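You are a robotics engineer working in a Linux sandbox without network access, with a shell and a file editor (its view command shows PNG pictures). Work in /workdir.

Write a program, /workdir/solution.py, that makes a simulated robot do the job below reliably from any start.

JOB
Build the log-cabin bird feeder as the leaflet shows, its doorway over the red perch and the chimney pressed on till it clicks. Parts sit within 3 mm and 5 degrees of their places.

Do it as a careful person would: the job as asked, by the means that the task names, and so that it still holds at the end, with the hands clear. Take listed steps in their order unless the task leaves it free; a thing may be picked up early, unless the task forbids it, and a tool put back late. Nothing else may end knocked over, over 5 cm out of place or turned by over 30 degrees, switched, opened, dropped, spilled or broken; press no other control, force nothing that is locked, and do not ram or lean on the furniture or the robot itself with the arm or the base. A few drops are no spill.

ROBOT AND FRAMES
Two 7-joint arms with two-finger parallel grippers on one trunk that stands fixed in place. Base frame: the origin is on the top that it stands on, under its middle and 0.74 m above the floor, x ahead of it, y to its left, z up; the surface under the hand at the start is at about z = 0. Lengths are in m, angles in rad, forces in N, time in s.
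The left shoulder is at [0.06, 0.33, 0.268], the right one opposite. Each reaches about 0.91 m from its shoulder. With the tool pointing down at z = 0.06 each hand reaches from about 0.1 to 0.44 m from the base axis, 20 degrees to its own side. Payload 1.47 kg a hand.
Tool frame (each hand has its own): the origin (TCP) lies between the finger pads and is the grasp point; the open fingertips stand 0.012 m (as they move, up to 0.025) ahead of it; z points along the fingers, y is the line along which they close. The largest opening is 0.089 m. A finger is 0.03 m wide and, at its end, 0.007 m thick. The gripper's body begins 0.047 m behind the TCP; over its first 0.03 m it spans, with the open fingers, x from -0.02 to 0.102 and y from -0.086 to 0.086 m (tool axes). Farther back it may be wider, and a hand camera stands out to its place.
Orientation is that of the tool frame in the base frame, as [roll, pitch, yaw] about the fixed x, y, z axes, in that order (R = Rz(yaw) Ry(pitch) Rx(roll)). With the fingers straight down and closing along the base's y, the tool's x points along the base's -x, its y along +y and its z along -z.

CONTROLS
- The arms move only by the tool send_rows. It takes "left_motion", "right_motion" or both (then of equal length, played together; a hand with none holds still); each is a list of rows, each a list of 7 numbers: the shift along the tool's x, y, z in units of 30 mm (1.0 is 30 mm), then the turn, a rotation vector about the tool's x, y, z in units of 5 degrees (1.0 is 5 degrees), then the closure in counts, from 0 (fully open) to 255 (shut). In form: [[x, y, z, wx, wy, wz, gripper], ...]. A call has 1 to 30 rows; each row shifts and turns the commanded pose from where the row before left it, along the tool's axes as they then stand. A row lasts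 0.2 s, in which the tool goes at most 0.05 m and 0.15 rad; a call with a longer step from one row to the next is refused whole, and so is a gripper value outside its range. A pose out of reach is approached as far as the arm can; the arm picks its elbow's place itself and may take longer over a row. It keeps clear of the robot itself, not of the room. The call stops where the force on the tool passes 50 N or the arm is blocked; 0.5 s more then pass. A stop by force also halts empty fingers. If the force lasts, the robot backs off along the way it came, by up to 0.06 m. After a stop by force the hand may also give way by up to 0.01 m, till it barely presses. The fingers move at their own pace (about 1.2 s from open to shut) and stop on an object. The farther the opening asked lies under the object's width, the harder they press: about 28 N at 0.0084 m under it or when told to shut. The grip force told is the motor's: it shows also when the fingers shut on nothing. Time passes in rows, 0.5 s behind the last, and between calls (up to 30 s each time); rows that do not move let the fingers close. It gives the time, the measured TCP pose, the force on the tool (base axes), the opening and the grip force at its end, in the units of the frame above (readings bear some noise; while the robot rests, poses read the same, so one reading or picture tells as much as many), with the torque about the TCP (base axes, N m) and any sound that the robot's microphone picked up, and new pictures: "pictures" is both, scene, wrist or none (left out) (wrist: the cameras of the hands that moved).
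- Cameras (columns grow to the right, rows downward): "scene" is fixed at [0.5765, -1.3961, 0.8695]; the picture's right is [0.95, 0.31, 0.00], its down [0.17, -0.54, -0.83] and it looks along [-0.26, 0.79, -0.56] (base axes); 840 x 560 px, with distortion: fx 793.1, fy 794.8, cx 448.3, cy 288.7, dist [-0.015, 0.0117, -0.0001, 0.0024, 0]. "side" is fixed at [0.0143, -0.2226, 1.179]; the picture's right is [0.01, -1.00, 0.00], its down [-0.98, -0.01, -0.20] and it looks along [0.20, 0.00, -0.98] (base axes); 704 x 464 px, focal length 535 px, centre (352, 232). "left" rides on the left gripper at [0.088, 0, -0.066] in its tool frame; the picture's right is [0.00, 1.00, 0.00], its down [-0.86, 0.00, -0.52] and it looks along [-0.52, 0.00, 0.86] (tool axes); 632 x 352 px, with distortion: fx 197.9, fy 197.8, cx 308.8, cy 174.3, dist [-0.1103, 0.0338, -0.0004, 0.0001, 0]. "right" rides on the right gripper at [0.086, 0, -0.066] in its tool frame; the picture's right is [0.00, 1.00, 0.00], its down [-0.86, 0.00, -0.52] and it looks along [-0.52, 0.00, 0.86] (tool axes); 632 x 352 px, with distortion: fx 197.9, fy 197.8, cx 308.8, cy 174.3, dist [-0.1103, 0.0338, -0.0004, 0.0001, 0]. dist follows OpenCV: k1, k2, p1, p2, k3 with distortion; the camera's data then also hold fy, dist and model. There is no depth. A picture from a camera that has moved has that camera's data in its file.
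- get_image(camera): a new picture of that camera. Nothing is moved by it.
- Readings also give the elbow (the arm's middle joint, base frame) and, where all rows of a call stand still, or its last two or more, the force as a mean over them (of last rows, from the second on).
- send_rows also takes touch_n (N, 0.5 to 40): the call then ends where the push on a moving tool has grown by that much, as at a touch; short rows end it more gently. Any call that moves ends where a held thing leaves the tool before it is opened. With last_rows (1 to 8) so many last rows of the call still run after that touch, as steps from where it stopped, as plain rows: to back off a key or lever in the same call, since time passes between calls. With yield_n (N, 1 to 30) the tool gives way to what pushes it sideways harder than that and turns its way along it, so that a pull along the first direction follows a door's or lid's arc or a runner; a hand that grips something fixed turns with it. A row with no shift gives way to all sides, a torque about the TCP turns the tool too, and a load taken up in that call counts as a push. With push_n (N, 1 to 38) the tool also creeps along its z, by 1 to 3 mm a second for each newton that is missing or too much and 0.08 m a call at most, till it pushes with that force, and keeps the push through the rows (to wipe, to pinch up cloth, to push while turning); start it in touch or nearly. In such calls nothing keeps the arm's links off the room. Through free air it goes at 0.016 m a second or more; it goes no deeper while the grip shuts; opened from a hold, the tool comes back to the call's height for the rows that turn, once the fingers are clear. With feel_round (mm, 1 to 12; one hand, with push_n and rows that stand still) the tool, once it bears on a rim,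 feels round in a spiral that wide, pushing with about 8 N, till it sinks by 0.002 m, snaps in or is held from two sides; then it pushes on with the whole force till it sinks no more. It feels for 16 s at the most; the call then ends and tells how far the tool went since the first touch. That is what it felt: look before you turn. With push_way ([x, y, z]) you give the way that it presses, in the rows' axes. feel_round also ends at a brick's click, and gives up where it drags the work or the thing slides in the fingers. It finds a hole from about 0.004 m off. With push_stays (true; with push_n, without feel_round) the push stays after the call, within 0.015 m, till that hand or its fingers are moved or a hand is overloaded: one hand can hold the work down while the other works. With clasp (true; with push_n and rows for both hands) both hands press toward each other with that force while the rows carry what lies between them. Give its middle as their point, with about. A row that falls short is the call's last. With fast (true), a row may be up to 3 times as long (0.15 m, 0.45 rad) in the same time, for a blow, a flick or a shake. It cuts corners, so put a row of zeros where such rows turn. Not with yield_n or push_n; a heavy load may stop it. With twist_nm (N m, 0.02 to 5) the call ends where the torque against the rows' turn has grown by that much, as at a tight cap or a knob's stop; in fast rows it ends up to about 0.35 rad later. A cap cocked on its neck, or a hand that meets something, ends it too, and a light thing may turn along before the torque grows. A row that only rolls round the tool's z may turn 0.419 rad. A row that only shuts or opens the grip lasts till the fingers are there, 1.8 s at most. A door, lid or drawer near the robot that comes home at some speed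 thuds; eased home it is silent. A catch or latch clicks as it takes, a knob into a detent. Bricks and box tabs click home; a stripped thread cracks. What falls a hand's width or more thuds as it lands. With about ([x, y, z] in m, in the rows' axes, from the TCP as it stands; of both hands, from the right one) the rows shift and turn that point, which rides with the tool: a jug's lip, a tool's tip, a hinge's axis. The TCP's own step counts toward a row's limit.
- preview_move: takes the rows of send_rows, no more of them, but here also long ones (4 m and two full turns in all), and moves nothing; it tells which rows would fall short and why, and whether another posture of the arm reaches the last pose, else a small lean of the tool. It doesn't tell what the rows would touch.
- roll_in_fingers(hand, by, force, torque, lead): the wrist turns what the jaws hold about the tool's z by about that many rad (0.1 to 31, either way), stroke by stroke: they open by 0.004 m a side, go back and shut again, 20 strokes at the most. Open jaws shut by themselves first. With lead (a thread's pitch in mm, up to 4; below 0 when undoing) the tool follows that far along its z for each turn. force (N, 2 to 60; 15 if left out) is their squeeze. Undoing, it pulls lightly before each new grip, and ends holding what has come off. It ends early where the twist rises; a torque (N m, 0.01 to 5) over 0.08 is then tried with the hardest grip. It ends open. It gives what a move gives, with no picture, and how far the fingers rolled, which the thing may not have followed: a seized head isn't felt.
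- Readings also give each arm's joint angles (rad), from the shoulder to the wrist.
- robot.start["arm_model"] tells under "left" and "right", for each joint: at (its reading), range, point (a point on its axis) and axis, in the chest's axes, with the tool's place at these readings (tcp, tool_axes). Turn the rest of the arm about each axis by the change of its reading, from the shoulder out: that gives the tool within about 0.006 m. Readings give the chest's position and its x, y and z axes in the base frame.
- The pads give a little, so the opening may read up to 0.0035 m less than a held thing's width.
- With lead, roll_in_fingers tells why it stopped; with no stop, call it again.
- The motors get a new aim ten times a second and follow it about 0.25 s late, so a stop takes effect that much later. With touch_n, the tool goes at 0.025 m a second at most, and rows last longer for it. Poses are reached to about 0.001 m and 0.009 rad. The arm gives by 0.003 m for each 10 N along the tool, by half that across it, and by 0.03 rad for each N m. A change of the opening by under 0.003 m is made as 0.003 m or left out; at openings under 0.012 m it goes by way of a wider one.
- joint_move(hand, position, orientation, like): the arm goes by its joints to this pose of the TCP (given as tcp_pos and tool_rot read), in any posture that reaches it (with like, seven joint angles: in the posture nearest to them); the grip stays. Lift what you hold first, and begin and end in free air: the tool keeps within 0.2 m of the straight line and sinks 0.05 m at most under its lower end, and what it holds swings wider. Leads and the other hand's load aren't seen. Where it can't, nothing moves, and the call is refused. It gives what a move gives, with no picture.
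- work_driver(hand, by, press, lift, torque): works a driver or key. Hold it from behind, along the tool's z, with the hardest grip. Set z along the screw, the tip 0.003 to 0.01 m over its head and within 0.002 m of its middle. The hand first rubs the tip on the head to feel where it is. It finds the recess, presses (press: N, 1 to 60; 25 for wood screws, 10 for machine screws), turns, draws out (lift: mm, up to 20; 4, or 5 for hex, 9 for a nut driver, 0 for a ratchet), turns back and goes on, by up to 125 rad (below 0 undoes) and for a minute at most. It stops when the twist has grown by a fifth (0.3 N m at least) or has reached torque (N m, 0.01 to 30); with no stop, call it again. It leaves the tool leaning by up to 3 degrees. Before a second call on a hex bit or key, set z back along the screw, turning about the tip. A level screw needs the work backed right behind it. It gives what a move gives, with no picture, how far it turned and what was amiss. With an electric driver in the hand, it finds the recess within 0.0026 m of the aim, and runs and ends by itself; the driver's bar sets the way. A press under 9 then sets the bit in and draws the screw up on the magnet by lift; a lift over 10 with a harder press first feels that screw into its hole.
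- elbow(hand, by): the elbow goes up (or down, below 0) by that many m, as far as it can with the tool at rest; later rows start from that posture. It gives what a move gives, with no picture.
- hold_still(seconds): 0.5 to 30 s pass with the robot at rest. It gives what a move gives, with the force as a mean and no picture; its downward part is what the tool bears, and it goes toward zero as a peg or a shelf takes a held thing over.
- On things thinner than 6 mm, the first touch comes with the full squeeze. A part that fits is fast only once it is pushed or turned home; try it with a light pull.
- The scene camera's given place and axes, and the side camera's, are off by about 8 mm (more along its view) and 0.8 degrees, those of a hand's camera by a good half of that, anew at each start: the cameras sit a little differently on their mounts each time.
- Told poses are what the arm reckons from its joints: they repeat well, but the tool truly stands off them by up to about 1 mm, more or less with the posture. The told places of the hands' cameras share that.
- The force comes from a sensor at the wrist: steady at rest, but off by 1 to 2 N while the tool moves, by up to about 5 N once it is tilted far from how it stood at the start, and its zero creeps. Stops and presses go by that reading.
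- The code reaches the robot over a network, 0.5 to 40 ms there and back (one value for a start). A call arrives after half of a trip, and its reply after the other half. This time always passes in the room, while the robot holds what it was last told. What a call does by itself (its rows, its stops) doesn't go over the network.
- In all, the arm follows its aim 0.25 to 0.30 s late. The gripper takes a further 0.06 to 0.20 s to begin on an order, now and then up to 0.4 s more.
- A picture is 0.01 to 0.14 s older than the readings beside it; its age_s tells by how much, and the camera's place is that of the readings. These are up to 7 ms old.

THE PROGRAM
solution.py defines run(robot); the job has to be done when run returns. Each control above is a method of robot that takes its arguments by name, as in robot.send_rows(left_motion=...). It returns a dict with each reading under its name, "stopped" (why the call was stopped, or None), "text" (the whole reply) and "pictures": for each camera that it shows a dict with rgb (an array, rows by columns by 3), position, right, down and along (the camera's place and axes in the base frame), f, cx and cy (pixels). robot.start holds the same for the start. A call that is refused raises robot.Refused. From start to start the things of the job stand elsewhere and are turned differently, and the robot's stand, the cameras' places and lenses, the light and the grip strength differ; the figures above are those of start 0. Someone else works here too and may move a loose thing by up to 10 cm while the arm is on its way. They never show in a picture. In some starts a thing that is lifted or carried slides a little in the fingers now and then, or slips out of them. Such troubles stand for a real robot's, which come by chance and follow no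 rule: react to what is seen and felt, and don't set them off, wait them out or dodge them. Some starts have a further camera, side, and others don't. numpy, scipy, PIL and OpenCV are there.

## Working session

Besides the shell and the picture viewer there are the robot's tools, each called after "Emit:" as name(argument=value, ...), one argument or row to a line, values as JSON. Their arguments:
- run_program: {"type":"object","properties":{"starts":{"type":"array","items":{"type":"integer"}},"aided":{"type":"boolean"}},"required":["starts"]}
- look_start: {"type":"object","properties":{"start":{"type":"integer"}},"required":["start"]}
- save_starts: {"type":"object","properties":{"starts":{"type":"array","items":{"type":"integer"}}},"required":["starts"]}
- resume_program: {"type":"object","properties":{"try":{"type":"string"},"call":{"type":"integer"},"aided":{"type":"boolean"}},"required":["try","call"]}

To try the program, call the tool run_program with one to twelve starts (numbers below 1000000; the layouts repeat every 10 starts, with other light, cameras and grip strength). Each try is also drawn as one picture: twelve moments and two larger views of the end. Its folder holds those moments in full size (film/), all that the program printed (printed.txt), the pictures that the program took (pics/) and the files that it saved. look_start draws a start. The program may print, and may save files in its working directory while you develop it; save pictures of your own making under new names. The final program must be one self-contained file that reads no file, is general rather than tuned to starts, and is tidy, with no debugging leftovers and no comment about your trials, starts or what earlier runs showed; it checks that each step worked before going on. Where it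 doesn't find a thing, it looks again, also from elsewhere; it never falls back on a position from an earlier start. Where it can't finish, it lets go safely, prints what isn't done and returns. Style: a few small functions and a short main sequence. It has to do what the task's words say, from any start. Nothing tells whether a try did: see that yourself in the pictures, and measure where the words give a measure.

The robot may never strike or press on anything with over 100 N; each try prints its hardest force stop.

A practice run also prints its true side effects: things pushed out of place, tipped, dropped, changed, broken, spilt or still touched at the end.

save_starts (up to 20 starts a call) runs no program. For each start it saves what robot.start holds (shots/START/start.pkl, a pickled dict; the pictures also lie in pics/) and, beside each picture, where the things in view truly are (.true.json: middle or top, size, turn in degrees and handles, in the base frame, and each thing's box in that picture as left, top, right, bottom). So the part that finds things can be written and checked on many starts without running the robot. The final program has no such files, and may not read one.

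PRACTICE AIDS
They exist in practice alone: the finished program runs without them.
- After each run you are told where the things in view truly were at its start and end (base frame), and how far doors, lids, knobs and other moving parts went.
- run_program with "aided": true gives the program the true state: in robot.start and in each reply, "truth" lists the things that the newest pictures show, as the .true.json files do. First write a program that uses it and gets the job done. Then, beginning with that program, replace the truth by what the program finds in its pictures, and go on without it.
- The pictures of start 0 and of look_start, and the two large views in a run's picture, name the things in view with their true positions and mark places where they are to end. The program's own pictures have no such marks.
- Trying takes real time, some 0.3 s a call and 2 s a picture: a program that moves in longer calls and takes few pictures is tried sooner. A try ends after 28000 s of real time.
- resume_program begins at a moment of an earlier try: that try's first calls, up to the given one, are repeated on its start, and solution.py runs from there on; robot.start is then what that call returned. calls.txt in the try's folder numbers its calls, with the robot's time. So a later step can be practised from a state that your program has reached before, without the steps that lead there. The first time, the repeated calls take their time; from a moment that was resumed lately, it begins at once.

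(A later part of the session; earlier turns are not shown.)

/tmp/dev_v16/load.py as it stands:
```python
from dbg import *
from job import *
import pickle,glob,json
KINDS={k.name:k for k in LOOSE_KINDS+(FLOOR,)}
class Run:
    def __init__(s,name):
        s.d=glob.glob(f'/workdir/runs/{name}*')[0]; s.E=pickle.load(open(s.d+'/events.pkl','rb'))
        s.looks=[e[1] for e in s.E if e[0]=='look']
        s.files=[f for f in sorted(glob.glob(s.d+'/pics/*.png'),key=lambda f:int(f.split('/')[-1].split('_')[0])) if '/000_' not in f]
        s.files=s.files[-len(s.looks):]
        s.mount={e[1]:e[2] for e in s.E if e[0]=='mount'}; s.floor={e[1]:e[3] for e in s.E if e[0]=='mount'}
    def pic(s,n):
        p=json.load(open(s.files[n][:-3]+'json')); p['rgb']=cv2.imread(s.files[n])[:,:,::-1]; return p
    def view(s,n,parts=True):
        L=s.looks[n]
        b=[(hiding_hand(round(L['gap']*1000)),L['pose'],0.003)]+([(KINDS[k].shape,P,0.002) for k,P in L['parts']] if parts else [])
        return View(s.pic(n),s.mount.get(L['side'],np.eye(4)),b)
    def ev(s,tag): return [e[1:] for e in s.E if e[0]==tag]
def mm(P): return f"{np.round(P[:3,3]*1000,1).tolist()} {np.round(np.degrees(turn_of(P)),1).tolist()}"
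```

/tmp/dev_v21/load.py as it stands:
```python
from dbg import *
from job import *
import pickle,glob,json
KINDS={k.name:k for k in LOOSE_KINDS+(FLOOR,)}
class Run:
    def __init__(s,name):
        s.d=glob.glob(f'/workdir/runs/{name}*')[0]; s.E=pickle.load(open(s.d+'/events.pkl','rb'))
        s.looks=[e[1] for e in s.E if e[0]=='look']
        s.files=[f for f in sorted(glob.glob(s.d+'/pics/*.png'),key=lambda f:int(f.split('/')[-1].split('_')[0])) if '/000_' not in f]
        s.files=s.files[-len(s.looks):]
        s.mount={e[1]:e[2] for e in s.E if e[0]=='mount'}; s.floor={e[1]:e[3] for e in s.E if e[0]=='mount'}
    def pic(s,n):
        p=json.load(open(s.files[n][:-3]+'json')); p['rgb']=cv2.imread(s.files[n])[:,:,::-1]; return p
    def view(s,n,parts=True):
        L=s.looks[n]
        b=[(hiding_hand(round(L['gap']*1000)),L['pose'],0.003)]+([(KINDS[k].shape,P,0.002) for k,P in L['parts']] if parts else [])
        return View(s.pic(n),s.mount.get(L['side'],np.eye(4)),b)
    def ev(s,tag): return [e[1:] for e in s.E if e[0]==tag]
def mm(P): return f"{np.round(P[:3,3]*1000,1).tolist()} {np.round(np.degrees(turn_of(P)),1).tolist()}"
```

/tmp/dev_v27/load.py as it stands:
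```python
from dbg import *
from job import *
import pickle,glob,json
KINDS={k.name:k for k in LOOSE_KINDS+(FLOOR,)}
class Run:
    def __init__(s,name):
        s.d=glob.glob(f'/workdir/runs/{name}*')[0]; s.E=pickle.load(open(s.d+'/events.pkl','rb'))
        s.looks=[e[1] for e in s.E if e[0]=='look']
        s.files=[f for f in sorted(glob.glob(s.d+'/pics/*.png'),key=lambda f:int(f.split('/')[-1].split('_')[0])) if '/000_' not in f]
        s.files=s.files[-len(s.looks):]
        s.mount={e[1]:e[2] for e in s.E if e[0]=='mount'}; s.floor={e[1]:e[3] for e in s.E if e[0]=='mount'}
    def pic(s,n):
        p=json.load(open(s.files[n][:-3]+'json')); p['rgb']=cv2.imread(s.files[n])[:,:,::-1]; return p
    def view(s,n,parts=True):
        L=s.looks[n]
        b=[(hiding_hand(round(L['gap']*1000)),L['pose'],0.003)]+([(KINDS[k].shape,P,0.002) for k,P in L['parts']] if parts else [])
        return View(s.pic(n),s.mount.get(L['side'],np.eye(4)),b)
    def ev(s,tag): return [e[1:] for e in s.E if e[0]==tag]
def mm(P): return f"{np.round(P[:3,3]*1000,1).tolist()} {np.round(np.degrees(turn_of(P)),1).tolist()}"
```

```bash
cd /workdir; sed -n 341,660p dev/job.py
```

```text
        seen = seen_in_fingers(bench, arm, part) if abs(arm.gap - width) < (0.0028 if part.stands else 0.008) else None
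        if seen is not None:
            arm.load, arm.width, arm.failed_grips = Part(part.kind, inv(arm.pose) @ seen), arm.gap, 0
            return True
        arm.set_gap(width + GRASP_ROOM)
    TRACE("NOGRIP")  # DEV
    bench.lost = part.place
    arm.failed_grips += 1
    return False


def take(bench, arm, part, pose):
    """Tries to pick up a standing part, after a last look at it."""
    kind = part.kind
    TRACE("grasp", part, arm.angles(pose).round(3))  # DEV
    hover(bench, arm, pose, kind.width + GRASP_ROOM)
    bench.note(arm.look(bench.building), middle=part.place, radius=0.16)
    now = next((now for now in bench.spare(kind) if norm(now.place - part.place) < 0.008), None)
    if not now: TRACE("MOVED")  # DEV
    if now:
        turn = np.arctan(np.tan(yaw_of(now.pose) - yaw_of(part.pose))) if kind.period else 0
        grip(bench, arm, now, flat(*now.place, 0, turn) @ flat(*-part.place) @ pose, kind.width)


def rolling_strokes(bench, log):
    """The (cost, start, end) of strokes across a log on its edge, just too high to touch it once it lies flat."""
    middle = apply(log.pose, (0, 0, log.kind.core))[:2]
    for heading, way in product(yaw_of(log.pose) + np.array((-np.pi / 2, np.pi / 2)), (-1, 1)):
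        across = way * np.array((np.cos(heading), np.sin(heading)))
        rolled = [Part(log.kind, flat(*reach * across) @ log.pose) for reach in (0.012, 0.024)]
        if min(clearance(log.kind.shape, part.pose, bench.obstacles(but=log)) for part in rolled) > 0.002:
            start, end = (tool(*middle + reach * across, 0.0227 + fingertip(ROLLING_GAP), heading) for reach in (-0.009, 0.04))
            yield across @ log.pose[:2, 2] + 3 * bench.unknown(rolled[1].points), start, end


def dragging_strokes(bench, part):
    """The (cost, start, end) of strokes that draw a part by its top to where there is room to grip it."""
    points, others = part.points, bench.obstacles(but=part)
    top = points[points[:, 2] > points[:, 2].max() - 0.002].mean(0)
    foot = points[points[:, 2] < points[:, 2].min() + 0.003]
    plain = [(pose, width) for pose, width, cost in pinches(part) if cost < 0.01]
    for heading in yaw_of(part.pose) + np.arange(0, 2 * np.pi, part.kind.period / 2 or np.pi / 4):
        way = np.array((np.cos(heading), np.sin(heading), 0))
        for reach in np.arange(0.01, 0.125, 0.01):
            shift = frame(reach * way)
            if np.ptp(foot @ way) < 0.5 * top[2] or clearance(part.kind.shape, shift @ part.pose, others) < -0.002:
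                break
            cost = min((bench.awkwardness(shift @ pose, width + 2 * GRASP_ROOM, part) for pose, width in plain), default=np.inf)
            for turn in (-np.pi / 2, np.pi / 2):
                start = tool(*top + (0, 0, fingertip(DRAGGING_GAP) - 0.002), turn + (yaw_of(part.pose) if part.kind.period else heading))
                yield cost + 2 * reach + 3 * bench.unknown(apply(shift, points)), start, shift @ start


def stroke(bench, arm, part, strokes, gap, **pressing):
    """Moves a part under the fingertips by the easiest of the strokes; tells whether there was one."""
    best = bench.easiest(arm, [(cost + sum(bench.awkwardness(pose, gap, part) for pose in ends), *ends)
                               for cost, *ends in strokes if cost < np.inf])
    if best:
        _, start, end = best
        TRACE("stroke", part, arm.angles(start).round(3), arm.angles(end).round(3))  # DEV
        hover(bench, arm, start, gap)
        arm.move(raised(start, 0.03))
        if arm.creep(start, 15) < 0.006:
            arm.move(end, step=0.005, **pressing)
        bench.loose.remove(part)
        bench.lost = end[:2, 3]
    return bool(best)


def best_pinch(bench, arm, part, seats):
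    """The (tool pose, width, seats in reach with it) for a part that lies awkwardly; None if there is no room.

    A gable that lies flat can't be stood up on the table, so it goes straight to a seat."""
    options = []
    for pose, width, cost in pinches(part):
        load = Part(part.kind, inv(pose) @ part.pose)
        cost += best_attitude(load, width)[0] + bench.awkwardness(pose, width + GRASP_ROOM)
        direct = part.kind is GABLE and cost < np.inf and width > 0.06 and easiest_seat(bench, arm, load, width, seats)
        options.append((cost + 10 * (not direct), pose, width, seats if direct else []))
    best = bench.easiest(arm, options)
    return best and best[1:]


def pick(bench, arm, kind, seats):
    """Goes for a part of that kind, fallen ones first; gives the seats that suit the way it is then held."""
    usual = usual_grasp(bench, arm, kind, seats[:1])
    for part in sorted(bench.spare(kind), key=lambda part: part.stands):
        if part.stands and usual:
            take(bench, arm, *usual)
            return seats[:1]
        on_edge = kind in (LONG_LOG, SHORT_LOG) and not part.stands and part.points[:, 2].max() < 0.029
        if on_edge and stroke(bench, arm, part, rolling_strokes(bench, part), ROLLING_GAP, touch_n=20):
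            return []
        pinch = best_pinch(bench, arm, part, seats)
        if pinch:
            pose, width, suited = pinch
            hover(bench, arm, pose, width + GRASP_ROOM)
            if grip(bench, arm, part, pose, width):
                arm.creep(raised(arm.aim, 0.03), 10)
            return suited
    if any(stroke(bench, arm, part, dragging_strokes(bench, part), DRAGGING_GAP, push_n=5) for part in bench.spare(kind)):
        return []
    raise Trouble(f"the {kind.name} lies where it can't be picked up")


# ---------------------------------------------------------------- putting down

NUDGES = [(reach * np.cos(way), reach * np.sin(way)) for reach in (0.0012, 0.0022) for way in np.radians((180, 0, 120, 300, 240, 60))]


def sink(arm, goal, forces=(4, 6, 6, 8, 8, 8)):
    """Lowers the load for as long as it keeps going; tells how far above the goal it stays."""
    left = np.inf
    for force in forces:
        before, left = left, arm.creep(raised(goal, -0.004), force) - 0.004
        if left < 0.0015 or before - left < 0.001:
            break
    return left


def work_in(arm, goal):
    """Lowers the load to the goal; tells whether it got there.

    Where it catches, it is tried a little to all sides; where it only drags on the pegs, it is pushed harder."""
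    free = PEG_TOP - 0.01 - (goal @ arm.load.pose)[2, 3] if arm.load.kind is not CUP else 0
    left = sink(arm, goal)
    for nudge in NUDGES:
        if left < max(free, 0.003):
            break
        TRACE("nudge", np.array(nudge), left)  # DEV
        beside = flat(*apply(flat(0, 0, 0, yaw_of(goal)), (*nudge, 0))) @ goal
        arm.move(raised(arm.aim, 0.003), raised(beside, left + 0.003))
        left = sink(arm, beside)
    if 0.003 <= left < free:
        TRACE("firm", left)  # DEV
        left = sink(arm, raised(arm.aim, goal[2, 3] - arm.aim[2, 3]), (12, 14, 16, 16))
    return left < 0.003


def release(bench, arm):
    """Lets go of the load and rises clear of it; a leaning hand first draws back from under it."""
    back = arm.aim @ frame((0, 0, -0.03 * (abs(arm.aim[2, 1]) > 0.2)))
    clear = raised(back, max(0.06, bench.above(arm, back)[2, 3] - back[2, 3]))
    arm.set_gap(arm.width + RELEASE_ROOM)
    arm.move(back, clear)


def put(bench, arm, seats):
    """Brings the load to one of the seats and lets go of it there; gives that seat, or None."""
    arm.move(bench.above(arm, arm.aim))
    choice = easiest_seat(bench, arm, arm.load, arm.width, seats)
    for _ in range(3 if choice else 0):
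        _, _, seat, turned = choice
        views, over = [], bench.above(arm, bench.floor @ turned @ inv(arm.load.pose))
        for aside in (-0.035, 0.035, 0):
            bench.travel(arm, over @ frame((0, aside, 0)))
            views.append(arm.look())
            measure_load(arm, views[-1])
        measure_building(bench, views)
        goal = bench.floor @ turned @ inv(arm.load.pose)
        if not arm.move(raised(goal, max(0, bench.above(arm, goal, 0.006)[2, 3] - goal[2, 3]))):
            break
        if work_in(arm, goal):
            TRACE("seated", inv(bench.floor @ turned) @ arm.pose @ arm.load.pose)  # DEV
            release(bench, arm)
            return seat
        TRACE("miss", arm.pose[2, 3] - goal[2, 3])  # DEV
    return None


def set_down(bench, arm):
    """Sets the load down as upright as can be, on the nearest free piece of table where it is easy to take again."""
    arm.move(bench.above(arm, arm.aim))
    load, (_, attitude) = arm.load, best_attitude(arm.load, arm.width)
    spots = box(np.arange(0.1, 0.5, 0.02), np.arange(-0.8, 0.3, 0.02), yaw_of(arm.aim) + np.radians(np.arange(-135, 181, 45)))
    outward = norm(spots[:, :2] - arm.shoulder, axis=1)
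    spots = spots[(outward > 0.27) & (outward < 0.55)]
    for x, y, heading in sorted(spots, key=lambda spot: norm((spot - (*arm.aim[:2, 3], yaw_of(arm.aim))) * (1, 1, 0.05))):
        goal = flat(x, y, 0, heading) @ attitude
        part = Part(load.kind, goal @ load.pose)
        if bench.unknown(part.points) == 0 and clearance(load.kind.shape, part.pose, bench.obstacles()) > 0.04 \
                and bench.awkwardness(raised(goal, 0.001), arm.width + RELEASE_ROOM) < 0.3 and arm.reaches(*bench.way(arm, goal)):
            TRACE("setdown", load.kind, part.pose, arm.angles(goal).round(3))  # DEV
            bench.travel(arm, raised(goal, 0.06))
            sink(arm, goal, (3, 4))
            release(bench, arm)
            bench.lost = part.place
            return
    raise Trouble(f"there is no free spot for the {load.kind.name}")


def check_seat(bench, arm, kind, seat):
    """Makes sure by sight that the part has stayed in its seat."""
    view, place = arm.look(bench.building), bench.floor @ seat
    pose = fit([view], kind.shape, place, sliding(0.003, 0.03))
    TRACE("check", kind, inv(place) @ pose, support([view], kind.shape, pose))  # DEV
    if support([view], kind.shape, pose)[0] > 0.4 and sits(bench, Part(kind, pose), seat):
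        bench.seated.append(Part(kind, seat))
        del view.blockers[1:]
        measure_building(bench, [view])
    else:
        bench.lost = place[:2, 3]


def press_chimney(bench, arm):
    """Presses on the chimney with the shut fingertips, ever harder, till it clicks."""
    top = tool(*apply(bench.building[-1].pose, (0, 0, CHIMNEY_TOP + fingertip(0))), HANDY_HEADING)
    bench.travel(arm, raised(top, 0.025))
    arm.set_gap(0)
    arm.creep(raised(top, -0.005), 3)
    for force in (12, 22, 30, 38, 38):
        if not arm.heard_snap:
            arm.send([[0] * 6 + [arm.closure]] * 10, push_n=force)
    arm.aim = arm.pose
    arm.move(raised(top, 0.05))
    if not arm.heard_snap:
        raise Trouble("the chimney did not click")


# ---------------------------------------------------------------- the job

def along_x(course):
    return [flat(0, y, PLATE_TOP + course * COURSE) for y in (PEG_Y, -PEG_Y)]


def along_y(course, *xs):
    return [flat(x, 0, PLATE_TOP + course * COURSE, np.pi / 2) for x in xs]


ROOF_SEAT = 0.126
STEPS = (  # the leaflet's order: the part, the hand for it, and its seats in the floor's frame
    (CUP, "left", [flat(0, 0, PLATE_TOP)]),
    (LONG_LOG, "left", along_y(0, -PEG_X, PEG_X)),
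    (SHORT_LOG, "right", along_x(1)),
    (BLOCK, "left", [flat(-PEG_X, 0) @ seat for seat in along_x(2)[::-1]]),
    (LONG_LOG, "left", along_y(2, PEG_X)),
    (SHORT_LOG, "right", along_x(3)),
    (LONG_LOG, "left", along_y(4, -PEG_X, PEG_X)),
    (GABLE, "right", along_x(5)),
    (ROOF, "right", [flat(0, 0, ROOF_SEAT, np.pi / 2)]),
    (CHIMNEY, "left", [flat(0, 0, ROOF_SEAT + RIDGE_TOP)]),
)


def try_part(bench, arm, kind, seats):
    """Takes one part to a seat or, if it lies awkwardly, a step nearer to that."""
    bench.straighten(arm)
    suited = pick(bench, arm, kind, seats)
    if arm.load:
        seat = put(bench, arm, suited)
        if seat is None:
            set_down(bench, arm)
        else:
            check_seat(bench, arm, kind, seat)


def fill(bench, arm, kind, seats):
    """Fills the seats of one step of the leaflet with one hand."""
    for _ in range(16):
        if bench.lost is None and not bench.spare(kind):
            survey(bench, arm, [kind])
            bench.lost = None if bench.spare(kind) else arm.pose[:2, 3]
        if bench.lost is not None:
            search(bench, arm, kind, seats)
        try:
            if bench.empty(seats) and bench.spare(kind):
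                TRACE("step", kind, bench.empty(seats)[0])  # DEV
                try_part(bench, arm, kind, bench.empty(seats))
        except Dropped:
            TRACE("DROPPED")  # DEV
            bench.lost = arm.pose[:2, 3]
            arm.set_gap(arm.width + RELEASE_ROOM)
        if not bench.empty(seats):
            return
    raise Trouble(f"the {kind.name} would not go into its place")


def build(bench):
    find_floor(bench)
    for side in ("left", "right"):
        calibrate(bench, bench.use(side))
        survey(bench, bench.arms[side], [kind for kind, hand_for_it, seats in STEPS for _ in seats if hand_for_it == side])
    for kind, side, seats in STEPS:
        try:
            fill(bench, bench.use(side), kind, seats)
        except Trouble:
            TRACE("OTHER ARM")  # DEV
            let_go(bench)
            fill(bench, bench.use(OTHER_SIDE[side]), kind, seats)
    press_chimney(bench, bench.use("left"))


def let_go(bench):
    """Puts down whatever is still held: on a free spot or, failing that, gently on what lies below."""
    for arm in bench.arms.values():
        with suppress(Trouble, Dropped):
            if arm.load:
                set_down(bench, arm)
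        with suppress(Dropped):
            if arm.load:
                arm.creep(raised(arm.aim, -arm.aim[2, 3]))
                release(bench, arm)


def run(robot):
    bench = Bench(robot)
    try:
        build(bench)
    except (Trouble, robot.Refused) as trouble:
        missing = [kind.name for kind, _, seats in STEPS for _ in bench.empty(seats)]
        print(f"Not done: {trouble}. Not in place: {', '.join(missing) or 'nothing'}. The chimney is not pressed home.")
        let_go(bench)
    for arm in bench.arms.values():
        bench.park(arm)
```

```bash
cd /workdir; cat dev/vis.py; cat dev/trace.py
```

```text
"""Builds the log-cabin bird feeder with two arms, guided by the hand cameras and the wrist force."""
import re
from contextlib import suppress
from copy import copy
from dataclasses import dataclass
from functools import cached_property, lru_cache
from itertools import islice, product

import cv2
import numpy as np
from scipy.ndimage import distance_transform_edt, gaussian_filter, map_coordinates
from scipy.spatial import ConvexHull
from scipy.spatial.transform import Rotation


# ---------------------------------------------------------------- frames

def frame(shift=(0, 0, 0), turn=(0, 0, 0)):
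    """A 4 x 4 pose from a shift and a rotation vector."""
    pose = np.eye(4)
    pose[:3, :3] = Rotation.from_rotvec(turn).as_matrix()
    pose[:3, 3] = shift
    return pose


def flat(x, y, z=0.0, yaw=0.0):
    return frame((x, y, z), (0, 0, yaw))


def apply(pose, points):
    return np.asarray(points) @ pose[:3, :3].T + pose[:3, 3]


def yaw_of(pose):
    return np.arctan2(pose[1, 0], pose[0, 0])


def turn_of(pose):
    return Rotation.from_matrix(pose[:3, :3]).as_rotvec()


inv = np.linalg.inv
norm = np.linalg.norm


# ---------------------------------------------------------------- shapes

def box(xs, ys, zs):
    return np.array([(x, y, z) for x in xs for y in ys for z in zs])


def prism(section, xs):
    """A section in (y, z), drawn out along x."""
    return np.array([(x, y, z) for x in xs for y, z in section])


def round_body(x, y, *rims):
    """An upright round body through its rims, each (radius, z)."""
    angles = np.linspace(0, 2 * np.pi, 20, endpoint=False)
    return np.array([(x + r * np.cos(a), y + r * np.sin(a), z) for r, z in rims for a in angles])


class Shape:
    """Convex solids, with points along their edges to be matched with a picture's edges."""

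    def __init__(self, *solids, spacing=0.004):
        self.solids, self.planes, rows = solids, [], []
        for corners in solids:
            hull = ConvexHull(corners)
            self.planes.append(np.unique(hull.equations.round(6), axis=0))
            normals = hull.equations[:, :3]
            for i, neighbours in enumerate(hull.neighbors):
                for k, j in enumerate(neighbours):
                    if j > i and normals[i] @ normals[j] < 0.9999:
                        a, b = corners[np.delete(hull.simplices[i], k)]
                        count = max(1, round(norm(b - a) / spacing))
                        for share in (np.arange(count) + 0.5) / count:
                            rows.append((a + share * (b - a), (b - a) / count, normals[i], normals[j]))
        self.points, self.along, self.face_a, self.face_b = np.array(rows).transpose(1, 0, 2)

    def crosswise(self):
        """The same shape with only those edges that tell where it lies along its x."""
        other, kept = copy(self), np.abs(self.along[:, 0]) < 0.95 * norm(self.along, axis=1)
        other.points, other.along, other.face_a, other.face_b = (
            values[kept] for values in (self.points, self.along, self.face_a, self.face_b))
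        return other

    def hides(self, eye, points, margin):
        """Which points have one of the solids, grown by margin, between them and the eye."""
        hidden = np.zeros(len(points), bool)
        for planes in self.planes:
            start = points @ planes[:, :3].T + planes[:, 3] - margin
            slope = (eye - points) @ planes[:, :3].T
            cross = -start / np.where(np.abs(slope) < 1e-12, 1e-12, slope)
            enter = np.where(slope < 0, cross, 0).max(axis=1)
            leave = np.where(slope >= 0, cross, 1).min(axis=1)
            hidden |= np.maximum(enter, 0) < np.minimum(leave, 1)
        return hidden

    def distance(self, points):
        """How far each point is at least from the shape; below zero inside it."""
        return np.min([(points @ planes[:, :3].T + planes[:, 3]).max(1) for planes in self.planes], axis=0)

    def visible_edges(self, eye):
        """Edge points that lie on the outline or on a sharp crease, seen from the eye."""
        to_eye = eye - self.points
        a, b = (self.face_a * to_eye).sum(1) > 0, (self.face_b * to_eye).sum(1) > 0
        sharp = (self.face_a * self.face_b).sum(1) < 0.5
        chosen = np.flatnonzero((a != b) | (a & b & sharp))
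        return chosen[~self.hides(eye, self.points[chosen], -0.0002)]


# ---------------------------------------------------------------- pictures

# Ranges of warmth, greenness and lightness.
TINTS = {
    "table": ((-0.4, 0.15), (-0.06, 0.06), (-1.2, 1.0)),
    "orange": ((0.72, 1.8), (0.03, 0.25), (-0.6, 1.0)),
    "brown": ((0.55, 1.6), (-0.14, -0.015), (-1.2, 0.1)),
    "red": ((0.65, 3.0), (-0.9, -0.2), (-2.5, 0.6)),
    "seeds": ((0.35, 0.85), (-0.04, 0.1), (-1.6, -0.15)),
    "white": ((0.2, 0.5), (-0.05, 0.05), (0.15, 1.5)),
    "beige": ((0.45, 0.75), (0.0, 0.1), (-0.6, 0.6)),
    "green": ((0.1, 0.9), (0.11, 0.5), (-2.0, 0.3)),
    "metal": ((0.2, 1.0), (-0.15, 0.1), (-1.6, 1.5)),
}


class View:
    """One picture, with the camera's pose and the things known to stand in front of it."""

    def __init__(self, picture, mount=np.eye(4), blockers=()):
        self.rgb = cv2.GaussianBlur(picture["rgb"].astype(np.float32), (0, 0), 0.7)
        axes = np.array([picture[k] for k in ("right", "down", "along")]).T
        self.told = frame(picture["position"], Rotation.from_matrix(axes).as_rotvec())
        self.pose = self.told @ mount
        self.focal = np.array([picture["f"], picture.get("fy", picture["f"])])
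        self.centre = np.array([picture["cx"], picture["cy"]])
        self.dist = picture.get("dist", np.zeros(5))
        self.blockers, self.tint_maps = list(blockers), {}

    def project(self, points, pose=None):
        local = apply(inv(self.pose if pose is None else pose), points)
        x, y = np.moveaxis(np.clip(local[..., :2] / np.maximum(local[..., 2:], 1e-3), -3, 3), -1, 0)
        k1, k2, p1, p2, k3 = self.dist
        r2 = x * x + y * y
        gain = 1 + r2 * (k1 + r2 * (k2 + r2 * k3))
        bent = (x * gain + 2 * p1 * x * y + p2 * (r2 + 2 * x * x), y * gain + p1 * (r2 + 2 * y * y) + 2 * p2 * x * y)
        return np.stack(bent, -1) * self.focal + self.centre

    def shows(self, points, border=4):
        pixels = self.project(points)
        shown = ((pixels > border) & (pixels < np.array(self.rgb.shape[1::-1]) - 1 - border)).all(-1)
        for shape, pose, margin in self.blockers:
            back = inv(pose)
            shown &= ~shape.hides(apply(back, self.pose[:3, 3]), apply(back, points), margin)
        return shown

    @cached_property
    def tints(self):
        """Each pixel's warmth, greenness and lightness, against those of the blue table top."""
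        spots = box(np.arange(0.1, 0.5, 0.01), np.arange(-0.8, 0.35, 0.01), [0])
        seen = self.colours(self.project(spots[self.shows(spots)])) + 4
        blueness = seen[:, 2] / seen[:, 0]
        table = np.median(seen[blueness >= np.percentile(blueness, 70)], axis=0)
        red, green, blue = np.moveaxis(np.log((self.rgb + 4) / table), -1, 0)
        return np.stack([red - blue, green - (red + blue) / 2, (red + green + blue) / 3], -1)

    def likeness(self, tints, points):
        """How well the picture has that tint, or one of several, where it shows the points; from 0 to 1."""
        if tints not in self.tint_maps:
            ranges = np.array([TINTS[tint] for tint in np.atleast_1d(tints)])[:, None, None]
            beyond = np.maximum(np.maximum(ranges[..., 0] - self.tints, self.tints - ranges[..., 1]), 0) / (0.1, 0.035, 0.2)
            self.tint_maps[tints] = np.pad(np.exp(-(beyond ** 2).sum(-1)).max(0), 1)
        fits = self.tint_maps[tints]
        column, row = np.moveaxis(np.rint(self.project(points)).astype(int), -1, 0)
        return fits[np.clip(row + 1, 0, fits.shape[0] - 1), np.clip(column + 1, 0, fits.shape[1] - 1)]

    def colours(self, pixels):
        where = [pixels[..., 1], pixels[..., 0]]
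        return np.stack([map_coordinates(self.rgb[..., c], where, order=1, mode="nearest") for c in range(3)], -1)


STEP = 0.25


def edge_strength(view, pixels, normals, reach):
    """How sharply the colour changes at each quarter pixel along the normals."""
    offsets = np.arange(-reach - 3 * STEP, reach + 3.5 * STEP, STEP)
    line = pixels[:, None] + offsets[:, None] * normals[:, None]
    side = normals[:, None, ::-1] * (1, -1)
    profile = sum(view.colours(line + k * side) for k in (-1, 0, 1)) / 3
    change = norm(profile[:, 6:] - profile[:, :-6], axis=-1)
    return offsets[3:-3], change / (profile.mean((1, 2))[:, None] + 60)


def match_edges(view, shape, pose, reach, sweep=0):
    """Pairs a shape's edge points with the picture's edges, after a common shift of up to sweep pixels.

    Gives the points, the pixels where they are seen, the edges' normals and a weight for each."""
    chosen = shape.visible_edges(apply(inv(pose), view.pose[:3, 3]))
    chosen = chosen[view.shows(apply(pose, shape.points[chosen]))]
    points = shape.points[chosen]
    if not len(points):
        return points, np.zeros((0, 2)), np.zeros((0, 2)), np.zeros(0)
    pixels = view.project(apply(pose, points))
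    ahead = (view.project(apply(pose, points + 0.01 * shape.along[chosen])) - pixels) * 100
    lengths = norm(ahead, axis=1) + 1e-9
    normals, room = ahead[:, ::-1] * (1, -1) / lengths[:, None], np.minimum(lengths / 3, 1)
    if sweep:
        offsets, strength = edge_strength(view, pixels, normals, 1.5 * sweep)
        shifts = np.mgrid[-sweep:sweep + 0.1, -sweep:sweep + 0.1].reshape(2, -1).T
        columns = np.rint((normals @ shifts.T - offsets[0]) / STEP).astype(int)
        total = room @ np.take_along_axis(np.minimum(strength, 0.3), columns, 1)
        pixels = pixels + shifts[total.argmax()]
    offsets, strength = edge_strength(view, pixels, normals, reach)
    left, middle, right = strength[:, :-2], strength[:, 1:-1], strength[:, 2:]
    peaks = middle * (middle >= left) * (middle > right) * np.exp(-(offsets[1:-1] / reach) ** 2)
    at = np.arange(len(points)), peaks.argmax(1)
    fine = 0.5 * (left[at] - right[at]) / np.minimum(left[at] - 2 * middle[at] + right[at], -1e-9)
    found = offsets[1:-1][at[1]] + STEP * np.clip(fine, -1, 1)
    weights = room * np.clip((middle[at] * (peaks[at] > 0) - 0.04) / 0.16, 0, 1)
    return points, pixels + found[:, None] * normals, normals, weights


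def edge_misses(view, match, pose, camera=None):
    points, pixels, normals, _ = match
    return ((view.project(apply(pose, points), camera) - pixels) * normals).sum(1)


def solve(misses, weights, spreads, start):
    """The offsets, each expected within its spread, that best remove the misses; outliers count little."""
    free = np.flatnonzero(spreads)
    x = np.array(start, float)
    for scale in (4, 2, 1, 0.7, 0.5, 0.5):
        miss = misses(x)
        slopes = np.array([(misses(x + 1e-5 * np.eye(len(x))[k]) - miss) / 1e-5 for k in free]).T
        trust = weights / (1 + (miss / scale) ** 2)
        prior = np.asarray(spreads)[free] ** -2.0
        x[free] -= np.linalg.solve(slopes.T @ (trust[:, None] * slopes) + np.diag(prior),
                                   slopes.T @ (trust * miss) + prior * x[free])
    return x


def support(views, shape, pose):
    """The share of a shape's edge points that lie on an edge in the pictures, and how many are in view."""
    good = []
    for view in views:
        match = match_edges(view, shape, pose, 2.0)
        good.extend((np.abs(edge_misses(view, match, pose)) < 1.0) & (match[3] > 0.02))
    return (np.mean(good) if good else 0.0), len(good)


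def fit(views, shape, guess, spreads, sweep=3, axes=None):
    """Moves a shape from the guess till its edges lie on those of the pictures.

    The spreads tell how far it may shift and turn in the given axes, else in its own."""
    axes = guess if axes is None else axes
    within = inv(axes) @ guess

    def moved(x):
        return axes @ frame(x[:3], x[3:]) @ within

    def misses(x):
        return np.concatenate([edge_misses(view, match, moved(x)) for view, match in zip(views, matches)])

    x = np.zeros(6)
    for reach in (4, 3, 2, 1.5):
        matches = [match_edges(view, shape, moved(x), reach, sweep) for view in views]
        x, sweep = solve(misses, np.concatenate([match[3] for match in matches]), spreads, x), 0
    return moved(x)


def fit_mount(views, shape, guess):
    """Finds how a hand camera truly sits on its mount, and a shape's pose, from several views of it."""
    def moved(x):
        return guess @ flat(x[6], x[7], 0, x[8])

    def misses(x):
        mount = frame(x[:3], x[3:6])
        return np.concatenate([edge_misses(view, match, moved(x), view.told @ mount)
                               for view, match in zip(views, matches)])

    x = np.zeros(9)
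    for reach, sweep in ((4, 16), (4, 8), (3, 3), (2, 0), (1.5, 0), (1.5, 0)):
        matches = [match_edges(view, shape, moved(x), reach, sweep) for view in views]
        x = solve(misses, np.concatenate([match[3] for match in matches]), [0.005] * 3 + [0.01] * 3 + [0.02, 0.02, 0.1], x)
        for view in views:
            view.pose = view.told @ frame(x[:3], x[3:6])
    return frame(x[:3], x[3:6]), moved(x)


import pickle as _pickle, time as _time, traceback as _tb
_EVENTS, _LINES, _N = [], [], [0]
def _mm(pose):
    return f"{np.round(pose[:3,3]*1000,1).tolist()} {np.round(np.degrees(turn_of(pose)),1).tolist()}"
def _pp(p):
    return f"{p.kind.name}({p.pose[0,3]*1000:.0f},{p.pose[1,3]*1000:.0f},{p.pose[2,3]*1000:.0f},{np.degrees(yaw_of(p.pose)):.0f})"
def _fmt(a):
    if isinstance(a, np.ndarray) and a.shape == (4, 4): return _mm(a)
    if isinstance(a, Part): return _pp(a)
    if isinstance(a, Kind): return a.name
    if isinstance(a, Arm): return a.side
    if isinstance(a, (list, tuple)): return "[" + " ".join(_fmt(x) for x in a) + "]"
    if isinstance(a, (float, np.floating)): return f"{a:.4f}"
    return str(a)
def TRACE(tag, *a):
    if tag == "send":
        arm, n, opt = a; r = arm.reply
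        snd = [l for l in r["text"].splitlines() if not l.startswith(("left", "right", "time", "chest", "stopped"))]
        _LINES.append(f"  {r['time']:.1f} {arm.side[0]} n{n} {opt or ''} p{np.round(arm.angles(arm.pose),4).tolist()} F{arm.read('wrist_force')} T{arm.read('torque')} gap {arm.gap} {arm.read('grasp_force')} {(r['stopped'] or '').replace('the force on the tool changed by as much as was asked; the commanded pose now lies on the row','TOUCH').replace('s line, as far along as the tool got','')} {snd or ''}")
        _EVENTS.append(("text", r["text"], [k for k in r]))
    elif tag == "preview":
        if "short" in a[1]: _LINES.append(f"  preview {a[0].tolist()} {a[1][20:200]}")
    elif tag == "off":
        _LINES[-1] += " off " + _mm(a[1])
    elif tag == "look":
        arm = a[0]
        _EVENTS.append(("look", dict(side=arm.side, pose=arm.pose, gap=arm.gap, mount=arm.mount, n=_N[0], parts=[(p.kind.name, p.pose) for p in a[1]])))
        _STATE["truth"] = (lambda t: t.get("things", []) if isinstance(t, dict) else t)(a[2].get("truth", []))
        _LINES.append(f"  look#{_N[0]} {arm.side}"); _N[0] += 1
    elif tag == "mount":
        _LINES.append(f"mount {a[0].side} {_mm(a[0].mount)} floor {_mm(a[1])} {_fmt(a[2])}")
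        _EVENTS.append(("mount", a[0].side, a[0].mount, a[1]))
    elif tag == "search":
        b = a[3]
        _LINES.append(f" search {a[0].name} {np.round(a[1],3).tolist()} views {a[2]}")
        _EVENTS.append(("search", _N[0], a[0].name, a[1], a[2], [(p.kind.name, p.pose) for p in b.building + b.loose], b.clear.copy()))
    elif tag == "seen":
        _LINES.append(f"  seen {_fmt(a[0])} n={len(a[1])}")
    else:
        _LINES.append(("" if tag == "step" else " ") + tag + " " + " ".join(_fmt(x) for x in a))
        _EVENTS.append((tag, _N[0] - 1, [x.name if isinstance(x, Kind) else (x.kind.name, x.pose) if isinstance(x, Part) else x for x in a if not isinstance(x, (Arm, list))]))
_SAB = dict(p=0.0, kinds=None, most=3)
_STATE = dict(rng=None, load=None, left=None, count=0, done=set())
def SABOTAGE(arm, rows, options):
    st = _STATE
    if not arm.load or not _SAB["p"]: return
    if st["rng"] is None:
        st["rng"] = np.random.default_rng(int(abs(arm.robot.start["pictures"]["scene"]["rgb"].astype(int).sum())))
    if st["load"] is not arm.load:
        st["load"], st["left"] = arm.load, None
        key = sum(e[0] == "check" for e in _EVENTS)
        if key not in st["done"] and st["count"] < _SAB["most"] and (not _SAB["kinds"] or arm.load.kind.name in _SAB["kinds"]) and st["rng"].random() < _SAB["p"]:
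            st["left"] = int(st["rng"].integers(*_SAB.get("rows", (1, 22))))
        st["done"].add(key)
    if st["left"] is None: return
    if st["left"] >= len(rows):
        st["left"] -= len(rows); return
    k, st["left"] = st["left"], None
    st["count"] += 1
    sent = [r[:6] + [r[6] if i < k else int(255 * (1 - (arm.width + 0.02) / OPEN))] for i, r in enumerate(rows[:k + 2])]
    if _SAB.get("lean"): sent[k:] = [[0, 0, 0, 1.3, 0, 0, 255]] * 4 + [[0, 0, 0, 0, 0, 0, int(255 * (1 - (arm.width + 0.03) / OPEN))], [0, 0, -1, 0, 0, 0, int(255 * (1 - (arm.width + 0.03) / OPEN))]]
    arm.reply = arm.robot.send_rows(**{f"{arm.side}_motion": sent})
    TRACE("send", arm, len(sent), "SABOTAGE")
    arm.aim, arm.load = arm.pose, None
    raise Dropped
def _crowd(bench, kind, arm):
    """drag one part of the kind against its nearest neighbour"""
    part = min(bench.spare(kind), key=lambda p: clearance(kind.shape, p.pose, bench.obstacles(p)))
    pts = part.points; top = pts[pts[:, 2] > pts[:, 2].max() - 0.002].mean(0); best = None
    for heading in yaw_of(part.pose) + np.arange(0, 2 * np.pi, kind.period / 2 or np.pi / 8):
        way = np.array((np.cos(heading), np.sin(heading), 0))
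        if kind is GABLE and abs(way @ part.pose[:3, 1]) > 0.5 and _SAB["crowd"] == 1: continue
        for reach in np.arange(0.0, 0.12, 0.002):
            if clearance(kind.shape, frame(reach * way) @ part.pose, bench.obstacles(part)) < 0.002:
                if not best or reach < best[0]: best = reach, way, heading
                break
    reach, way, heading = best or (0.03, part.pose[:3, 0], yaw_of(part.pose))
    starts = [tool(*top + (0, 0, fingertip(DRAGGING_GAP) - 0.002), t + (yaw_of(part.pose) if kind.period else heading)) for t in (-np.pi / 2, np.pi / 2)]
    stroke(bench, arm, part, [(0, s, frame(reach * way) @ s) for s in starts], DRAGGING_GAP, push_n=5)
    return part.place + reach * way[:2]
def _exercise(robot):
    bench = Bench(robot); rng = np.random.default_rng(int(robot.start["pictures"]["scene"]["rgb"].astype(int).sum()))
    find_floor(bench)
    names = {k.name: k for k in LOOSE_KINDS}; sides = {k: s for k, s, _ in STEPS}
    for side in ("left", "right"):
        if any(sides[names[n]] == side for n in _SAB["toss"]):
            calibrate(bench, bench.use(side))
            survey(bench, bench.arms[side], [kind for kind, h, seats in STEPS for _ in seats if h == side])
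    for name in _SAB["toss"]:
        kind = names[name]; arm = bench.use(sides[kind]); seats = [s for k, _, s in STEPS if k is kind][0]
        TRACE("step", "TOSS", kind); bench.straighten(arm)
        if _SAB.get("crowd"):
            at = _crowd(bench, kind, arm)
            if bench.lost is None: print("no crowd", name); continue
            for n in range(2):
                search(bench, arm, kind, seats)
                part = min(bench.spare(kind), key=lambda p: norm(p.place - at))
                TRACE("truth", at.round(3), part, clearance(kind.shape, part.pose, bench.obstacles(part)))
                bench.straighten(arm)
                if n == 0 and not stroke(bench, arm, part, dragging_strokes(bench, part), DRAGGING_GAP, push_n=5): print("no stroke"); break
                if n == 0: at = bench.lost
            continue
        try:
            while not arm.load:
                pick(bench, arm, kind, seats)
                if bench.lost is not None: search(bench, arm, kind, seats)
            log = "log" in name
            arm.move(raised(arm.aim, rng.uniform(0.02, 0.035) if log else rng.uniform(0.05, 0.11)))
            x, y, z, h, t, l = arm.angles(arm.aim)
            long = kind.period > 0
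            arm.move(tool(x, y, z, h, t if long else rng.uniform(0.8, 1.25), rng.choice((-1, 1)) * (rng.uniform(0.7, 1.0) if log else rng.uniform(0.3, 0.6)) * long))
        except Dropped:
            TRACE("DROPPED")
        bench.lost = arm.pose[:2, 3]; arm.set_gap(arm.width + 0.025); arm.move(arm.aim @ frame((0, 0, -0.03)))
        for n in range(7):
            try:
                search(bench, arm, kind, seats)
                TRACE("truth", [(t["centre"], t.get("yaw"), t.get("tilt")) for t in _STATE.get("truth", []) if name in t["name"] and norm(np.array(t["centre"][:2]) - arm.pose[:2, 3]) < 0.15])
                fallen = [p for p in bench.spare(kind) if not p.stands]
                if not fallen: print(name, "stands after", n); break
                bench.straighten(arm)
                pick(bench, arm, kind, seats)
                if arm.load: set_down(bench, arm)
            except Dropped:
                TRACE("DROPPED"); bench.lost = arm.pose[:2, 3]; arm.set_gap(arm.width + RELEASE_ROOM)
            except Trouble as t:
                print(name, t); break
        else:
            print(name, "FAILED")
_run = run
def run(robot):
    t = _time.process_time()
    try:
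        (_exercise if _SAB.get("toss") else _run)(robot)
    except Exception:
        _LINES.append(_tb.format_exc()); print(_tb.format_exc()[-200:])
    open("log.txt", "w").write("\n".join(_LINES) + "\n")
    _pickle.dump(_EVENTS, open("events.pkl", "wb"))
    print("cpu", round(_time.process_time() - t), "looks", _N[0])
```

```bash
cd /workdir; ls runs | tail -8; ls runs/028* ; cat dev/g.sh dev/lg.sh; cat dev/ed.py; cat dev/p2.py
```

```text
026_start9
027_start4
027_start9
028_start5
028_start7
028_start9
029_start9
030_start9
runs/028_start5:
calls.txt
events.pkl
film
film.png
log.txt
pics
printed.txt
solution.py

runs/028_start7:
calls.txt
events.pkl
film
film.png
log.txt
pics
printed.txt
solution.py

runs/028_start9:
calls.txt
events.pkl
film
film.png
log.txt
pics
printed.txt
solution.py
#!/bin/bash
grep -E "^step|DROPPED|search|found|setdown|grip|miss|firm|truth|stroke|push_n|MOVED|cramped|OTHER|UNWIND|NOGRIP|Error|error|SABOT|touch_n.: (15|20)" /workdir/runs/$1*/log.txt | cut -c1-${W:-170}
#!/bin/bash
# lg.sh run first-step [last-step] : compact log
awk -v a=$2 -v b=${3:-99} '/^step/{n++} n>=a && n<=b' /workdir/runs/$1*/log.txt | grep -v '^  [0-9].* off [^T]*$' | grep -v "^  [0-9.]* [lr] n1  p.* gap [0-9.]* 0\.[0-9]  $" | sed -E 's/ T\[[^]]*\]//; s/stopped in //; s/\((left|right) hand\): //; s/\.0([],])/\1/g; s/, /,/g; s/\[-?0,-?0,-?0\]//g' | awk '/look#/{printf "%s", $1; next} {print}' | cut -c1-${W:-200}
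def sub(f,a,b,cnt=1):
    s=open(f).read(); assert s.count(a)>=1,(f,a); s=s.replace(a,b,cnt); open(f,'w').write(s)
def cut(f,a,z,b):
    s=open(f).read(); i=s.index(a); j=s.index(z,i); open(f,'w').write(s[:i]+b+s[j:])
import sys,collections
from p1 import *
S=collections.defaultdict(list)
for name in sorted(sum([glob.glob(f'/workdir/runs/{a}*') for a in sys.argv[1:]],[])):
    for p in puts(name.split('/')[-1]):
        if not p['first']: continue
        L=p['r'].looks[p['n']]; T=L['pose']; rel=inv(T)@p['load']
        k=p['kind']; c=apply(rel,(0,0,k.core)); ax=rel[:3,0]*np.sign(rel[0,0]); up=rel[:3,2]
        y=c[1]-c[0]*ax[1]/ax[0] if k.period else c[1]
        S[k.name,L['side']].append((y*1000,np.degrees(ax[1]) if k.period else 0,np.degrees(up[1])))
for k,v in S.items():
    v=np.array(v); print(k,len(v),'y,yaw,roll mean',v.mean(0).round(2),'sd',v.std(0).round(2),'max',np.abs(v-v.mean(0)).max(0).round(2))
```

```bash
cd /workdir; cat dev/p1.py; cd dev; python3 p2.py 026 027 028 025 024; cd ..; grep -n "^step" runs/028_start9/log.txt
```

```text
import sys,collections
from load import *
import pickle
def puts(name):
    """(look index, kind, seat, load pose in world, floor before, floor after, seated parts, nudges, seated tool pose)"""
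    r=Run(name); floor=None; seated=[]; out=[]; cur=None
    for e in r.E:
        if e[0]=='mount': floor=e[3]
        elif e[0]=='step': kind,seat=KINDS[e[2][0]],e[2][1]; cur=None
        elif e[0]=='hold':
            first=cur is None
            cur=dict(r=r,n=e[1],kind=kind,seat=seat,load=e[2][-1],before=floor,after=None,seated=list(seated),nudges=[],ok=False,first=first,texts=[]); out.append(cur)
        elif e[0]=='floor':
            floor=floor@e[2][0]
            if cur and cur['after'] is None: cur['after']=floor
        elif e[0]=='nudge' and cur: cur['nudges'].append(e[2][0])
        elif e[0]=='seated': cur['ok']=True; cur['dev']=e[2][0]
        elif e[0]=='text' and cur and not cur['ok']: cur['texts'].append(e[1])
        elif e[0]=='check': seated.append((kind,seat))
    return out
def world_dev(p):
    """where the part's middle ended, against the measured seat, in world axes"""
    L=p['r'].looks[p['n']]; side=L['side']; t=p['texts'][-1]; g=lambda k:eval(re.search(side+'_'+k+r': (.*)',t).group(1))
    T=frame(g('tcp_pos'),Rotation.from_euler('xyz',g('tool_rot')).as_rotvec())
    return (T@inv(L['pose'])@p['load'])[:2,3]-(p['after']@p['seat'])[:2,3]
PEGS=Shape(*FLOOR.shape.solids[2:6],spacing=0.003)
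if __name__=='__main__':
    S=collections.defaultdict(list)
    for name in sorted(sum([glob.glob(f'/workdir/runs/{a}*') for a in sys.argv[1:]],[])):
        for p in puts(name.split('/')[-1]):
            if not p['first'] or p['after'] is None or p['kind'] in (ROOF,CHIMNEY,CUP): continue
            v=p['r'].view(p['n'],False); v.blockers.append((p['kind'].shape,p['load'],0.002))
            v.blockers+=[(k.shape,p['after']@s,0.001) for k,s in p['seated']]
            B=fit([v],PEGS,p['after'],sliding(0.003,0.02),sweep=0)
            d=((B@p['seat'])[:2,3]-(p['after']@p['seat'])[:2,3])*1000
            S[(p['kind'].name,tuple((p['seat'][:3,3]*1000).round()))].append((*d,*(world_dev(p)*1000 if p['ok'] else (np.nan,np.nan)),len(p['nudges']),*support([v],PEGS,B)))
    for k,v in S.items():
        v=np.array(v); m=v[:,4]>0
        print(k[0],[int(a) for a in k[1]],len(v),'pegs-all',v[:,:2].mean(0).round(1),v[:,:2].std(0).round(1),'ended',np.nanmean(v[:,2:4],0).round(1),'sup',v[:,5:].mean(0).round(2))
        if m.any(): print('      nudged:',[(np.round(a[:2],1).tolist(),np.round(a[2:4],1).tolist()) for a in v[m]])
41:step seed cup [0.0, 0.0, 16.0] [0.0, 0.0, 0.0]
75:step long log [-50.0, 0.0, 16.0] [0.0, 0.0, 90.0]
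300:step long log [-50.0, 0.0, 16.0] [0.0, 0.0, 90.0]
335:step long log [-50.0, 0.0, 16.0] [0.0, 0.0, 90.0]
370:step long log [-50.0, 0.0, 16.0] [0.0, 0.0, 90.0]
401:step long log [-50.0, 0.0, 16.0] [0.0, 0.0, 90.0]
424:step long log [-50.0, 0.0, 16.0] [0.0, 0.0, 90.0]
454:step long log [-50.0, 0.0, 16.0] [0.0, 0.0, 90.0]
488:step long log [-50.0, 0.0, 16.0] [0.0, 0.0, 90.0]
523:step long log [-50.0, 0.0, 16.0] [0.0, 0.0, 90.0]
558:step long log [-50.0, 0.0, 16.0] [0.0, 0.0, 90.0]
593:step long log [-50.0, 0.0, 16.0] [0.0, 0.0, 90.0]
628:step long log [-50.0, 0.0, 16.0] [0.0, 0.0, 90.0]
663:step long log [-50.0, 0.0, 16.0] [0.0, 0.0, 90.0]
698:step long log [-50.0, 0.0, 16.0] [0.0, 0.0, 90.0]
733:step long log [-50.0, 0.0, 16.0] [0.0, 0.0, 90.0]
768:step long log [-50.0, 0.0, 16.0] [0.0, 0.0, 90.0]
799:step long log [-50.0, 0.0, 16.0] [0.0, 0.0, 90.0]Traceback (most recent call last):
  File "/workdir/dev/p2.py", line 5, in <module>
    for p in puts(name.split('/')[-1]):
             ~~~~^^^^^^^^^^^^^^^^^^^^^
  File "/workdir/dev/p1.py", line 9, in puts
    elif e[0]=='step': kind,seat=KINDS[e[2][0]],e[2][1]; cur=None
                                 ~~~~~^^^^^^^^^
KeyError: 'TOSS'
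```

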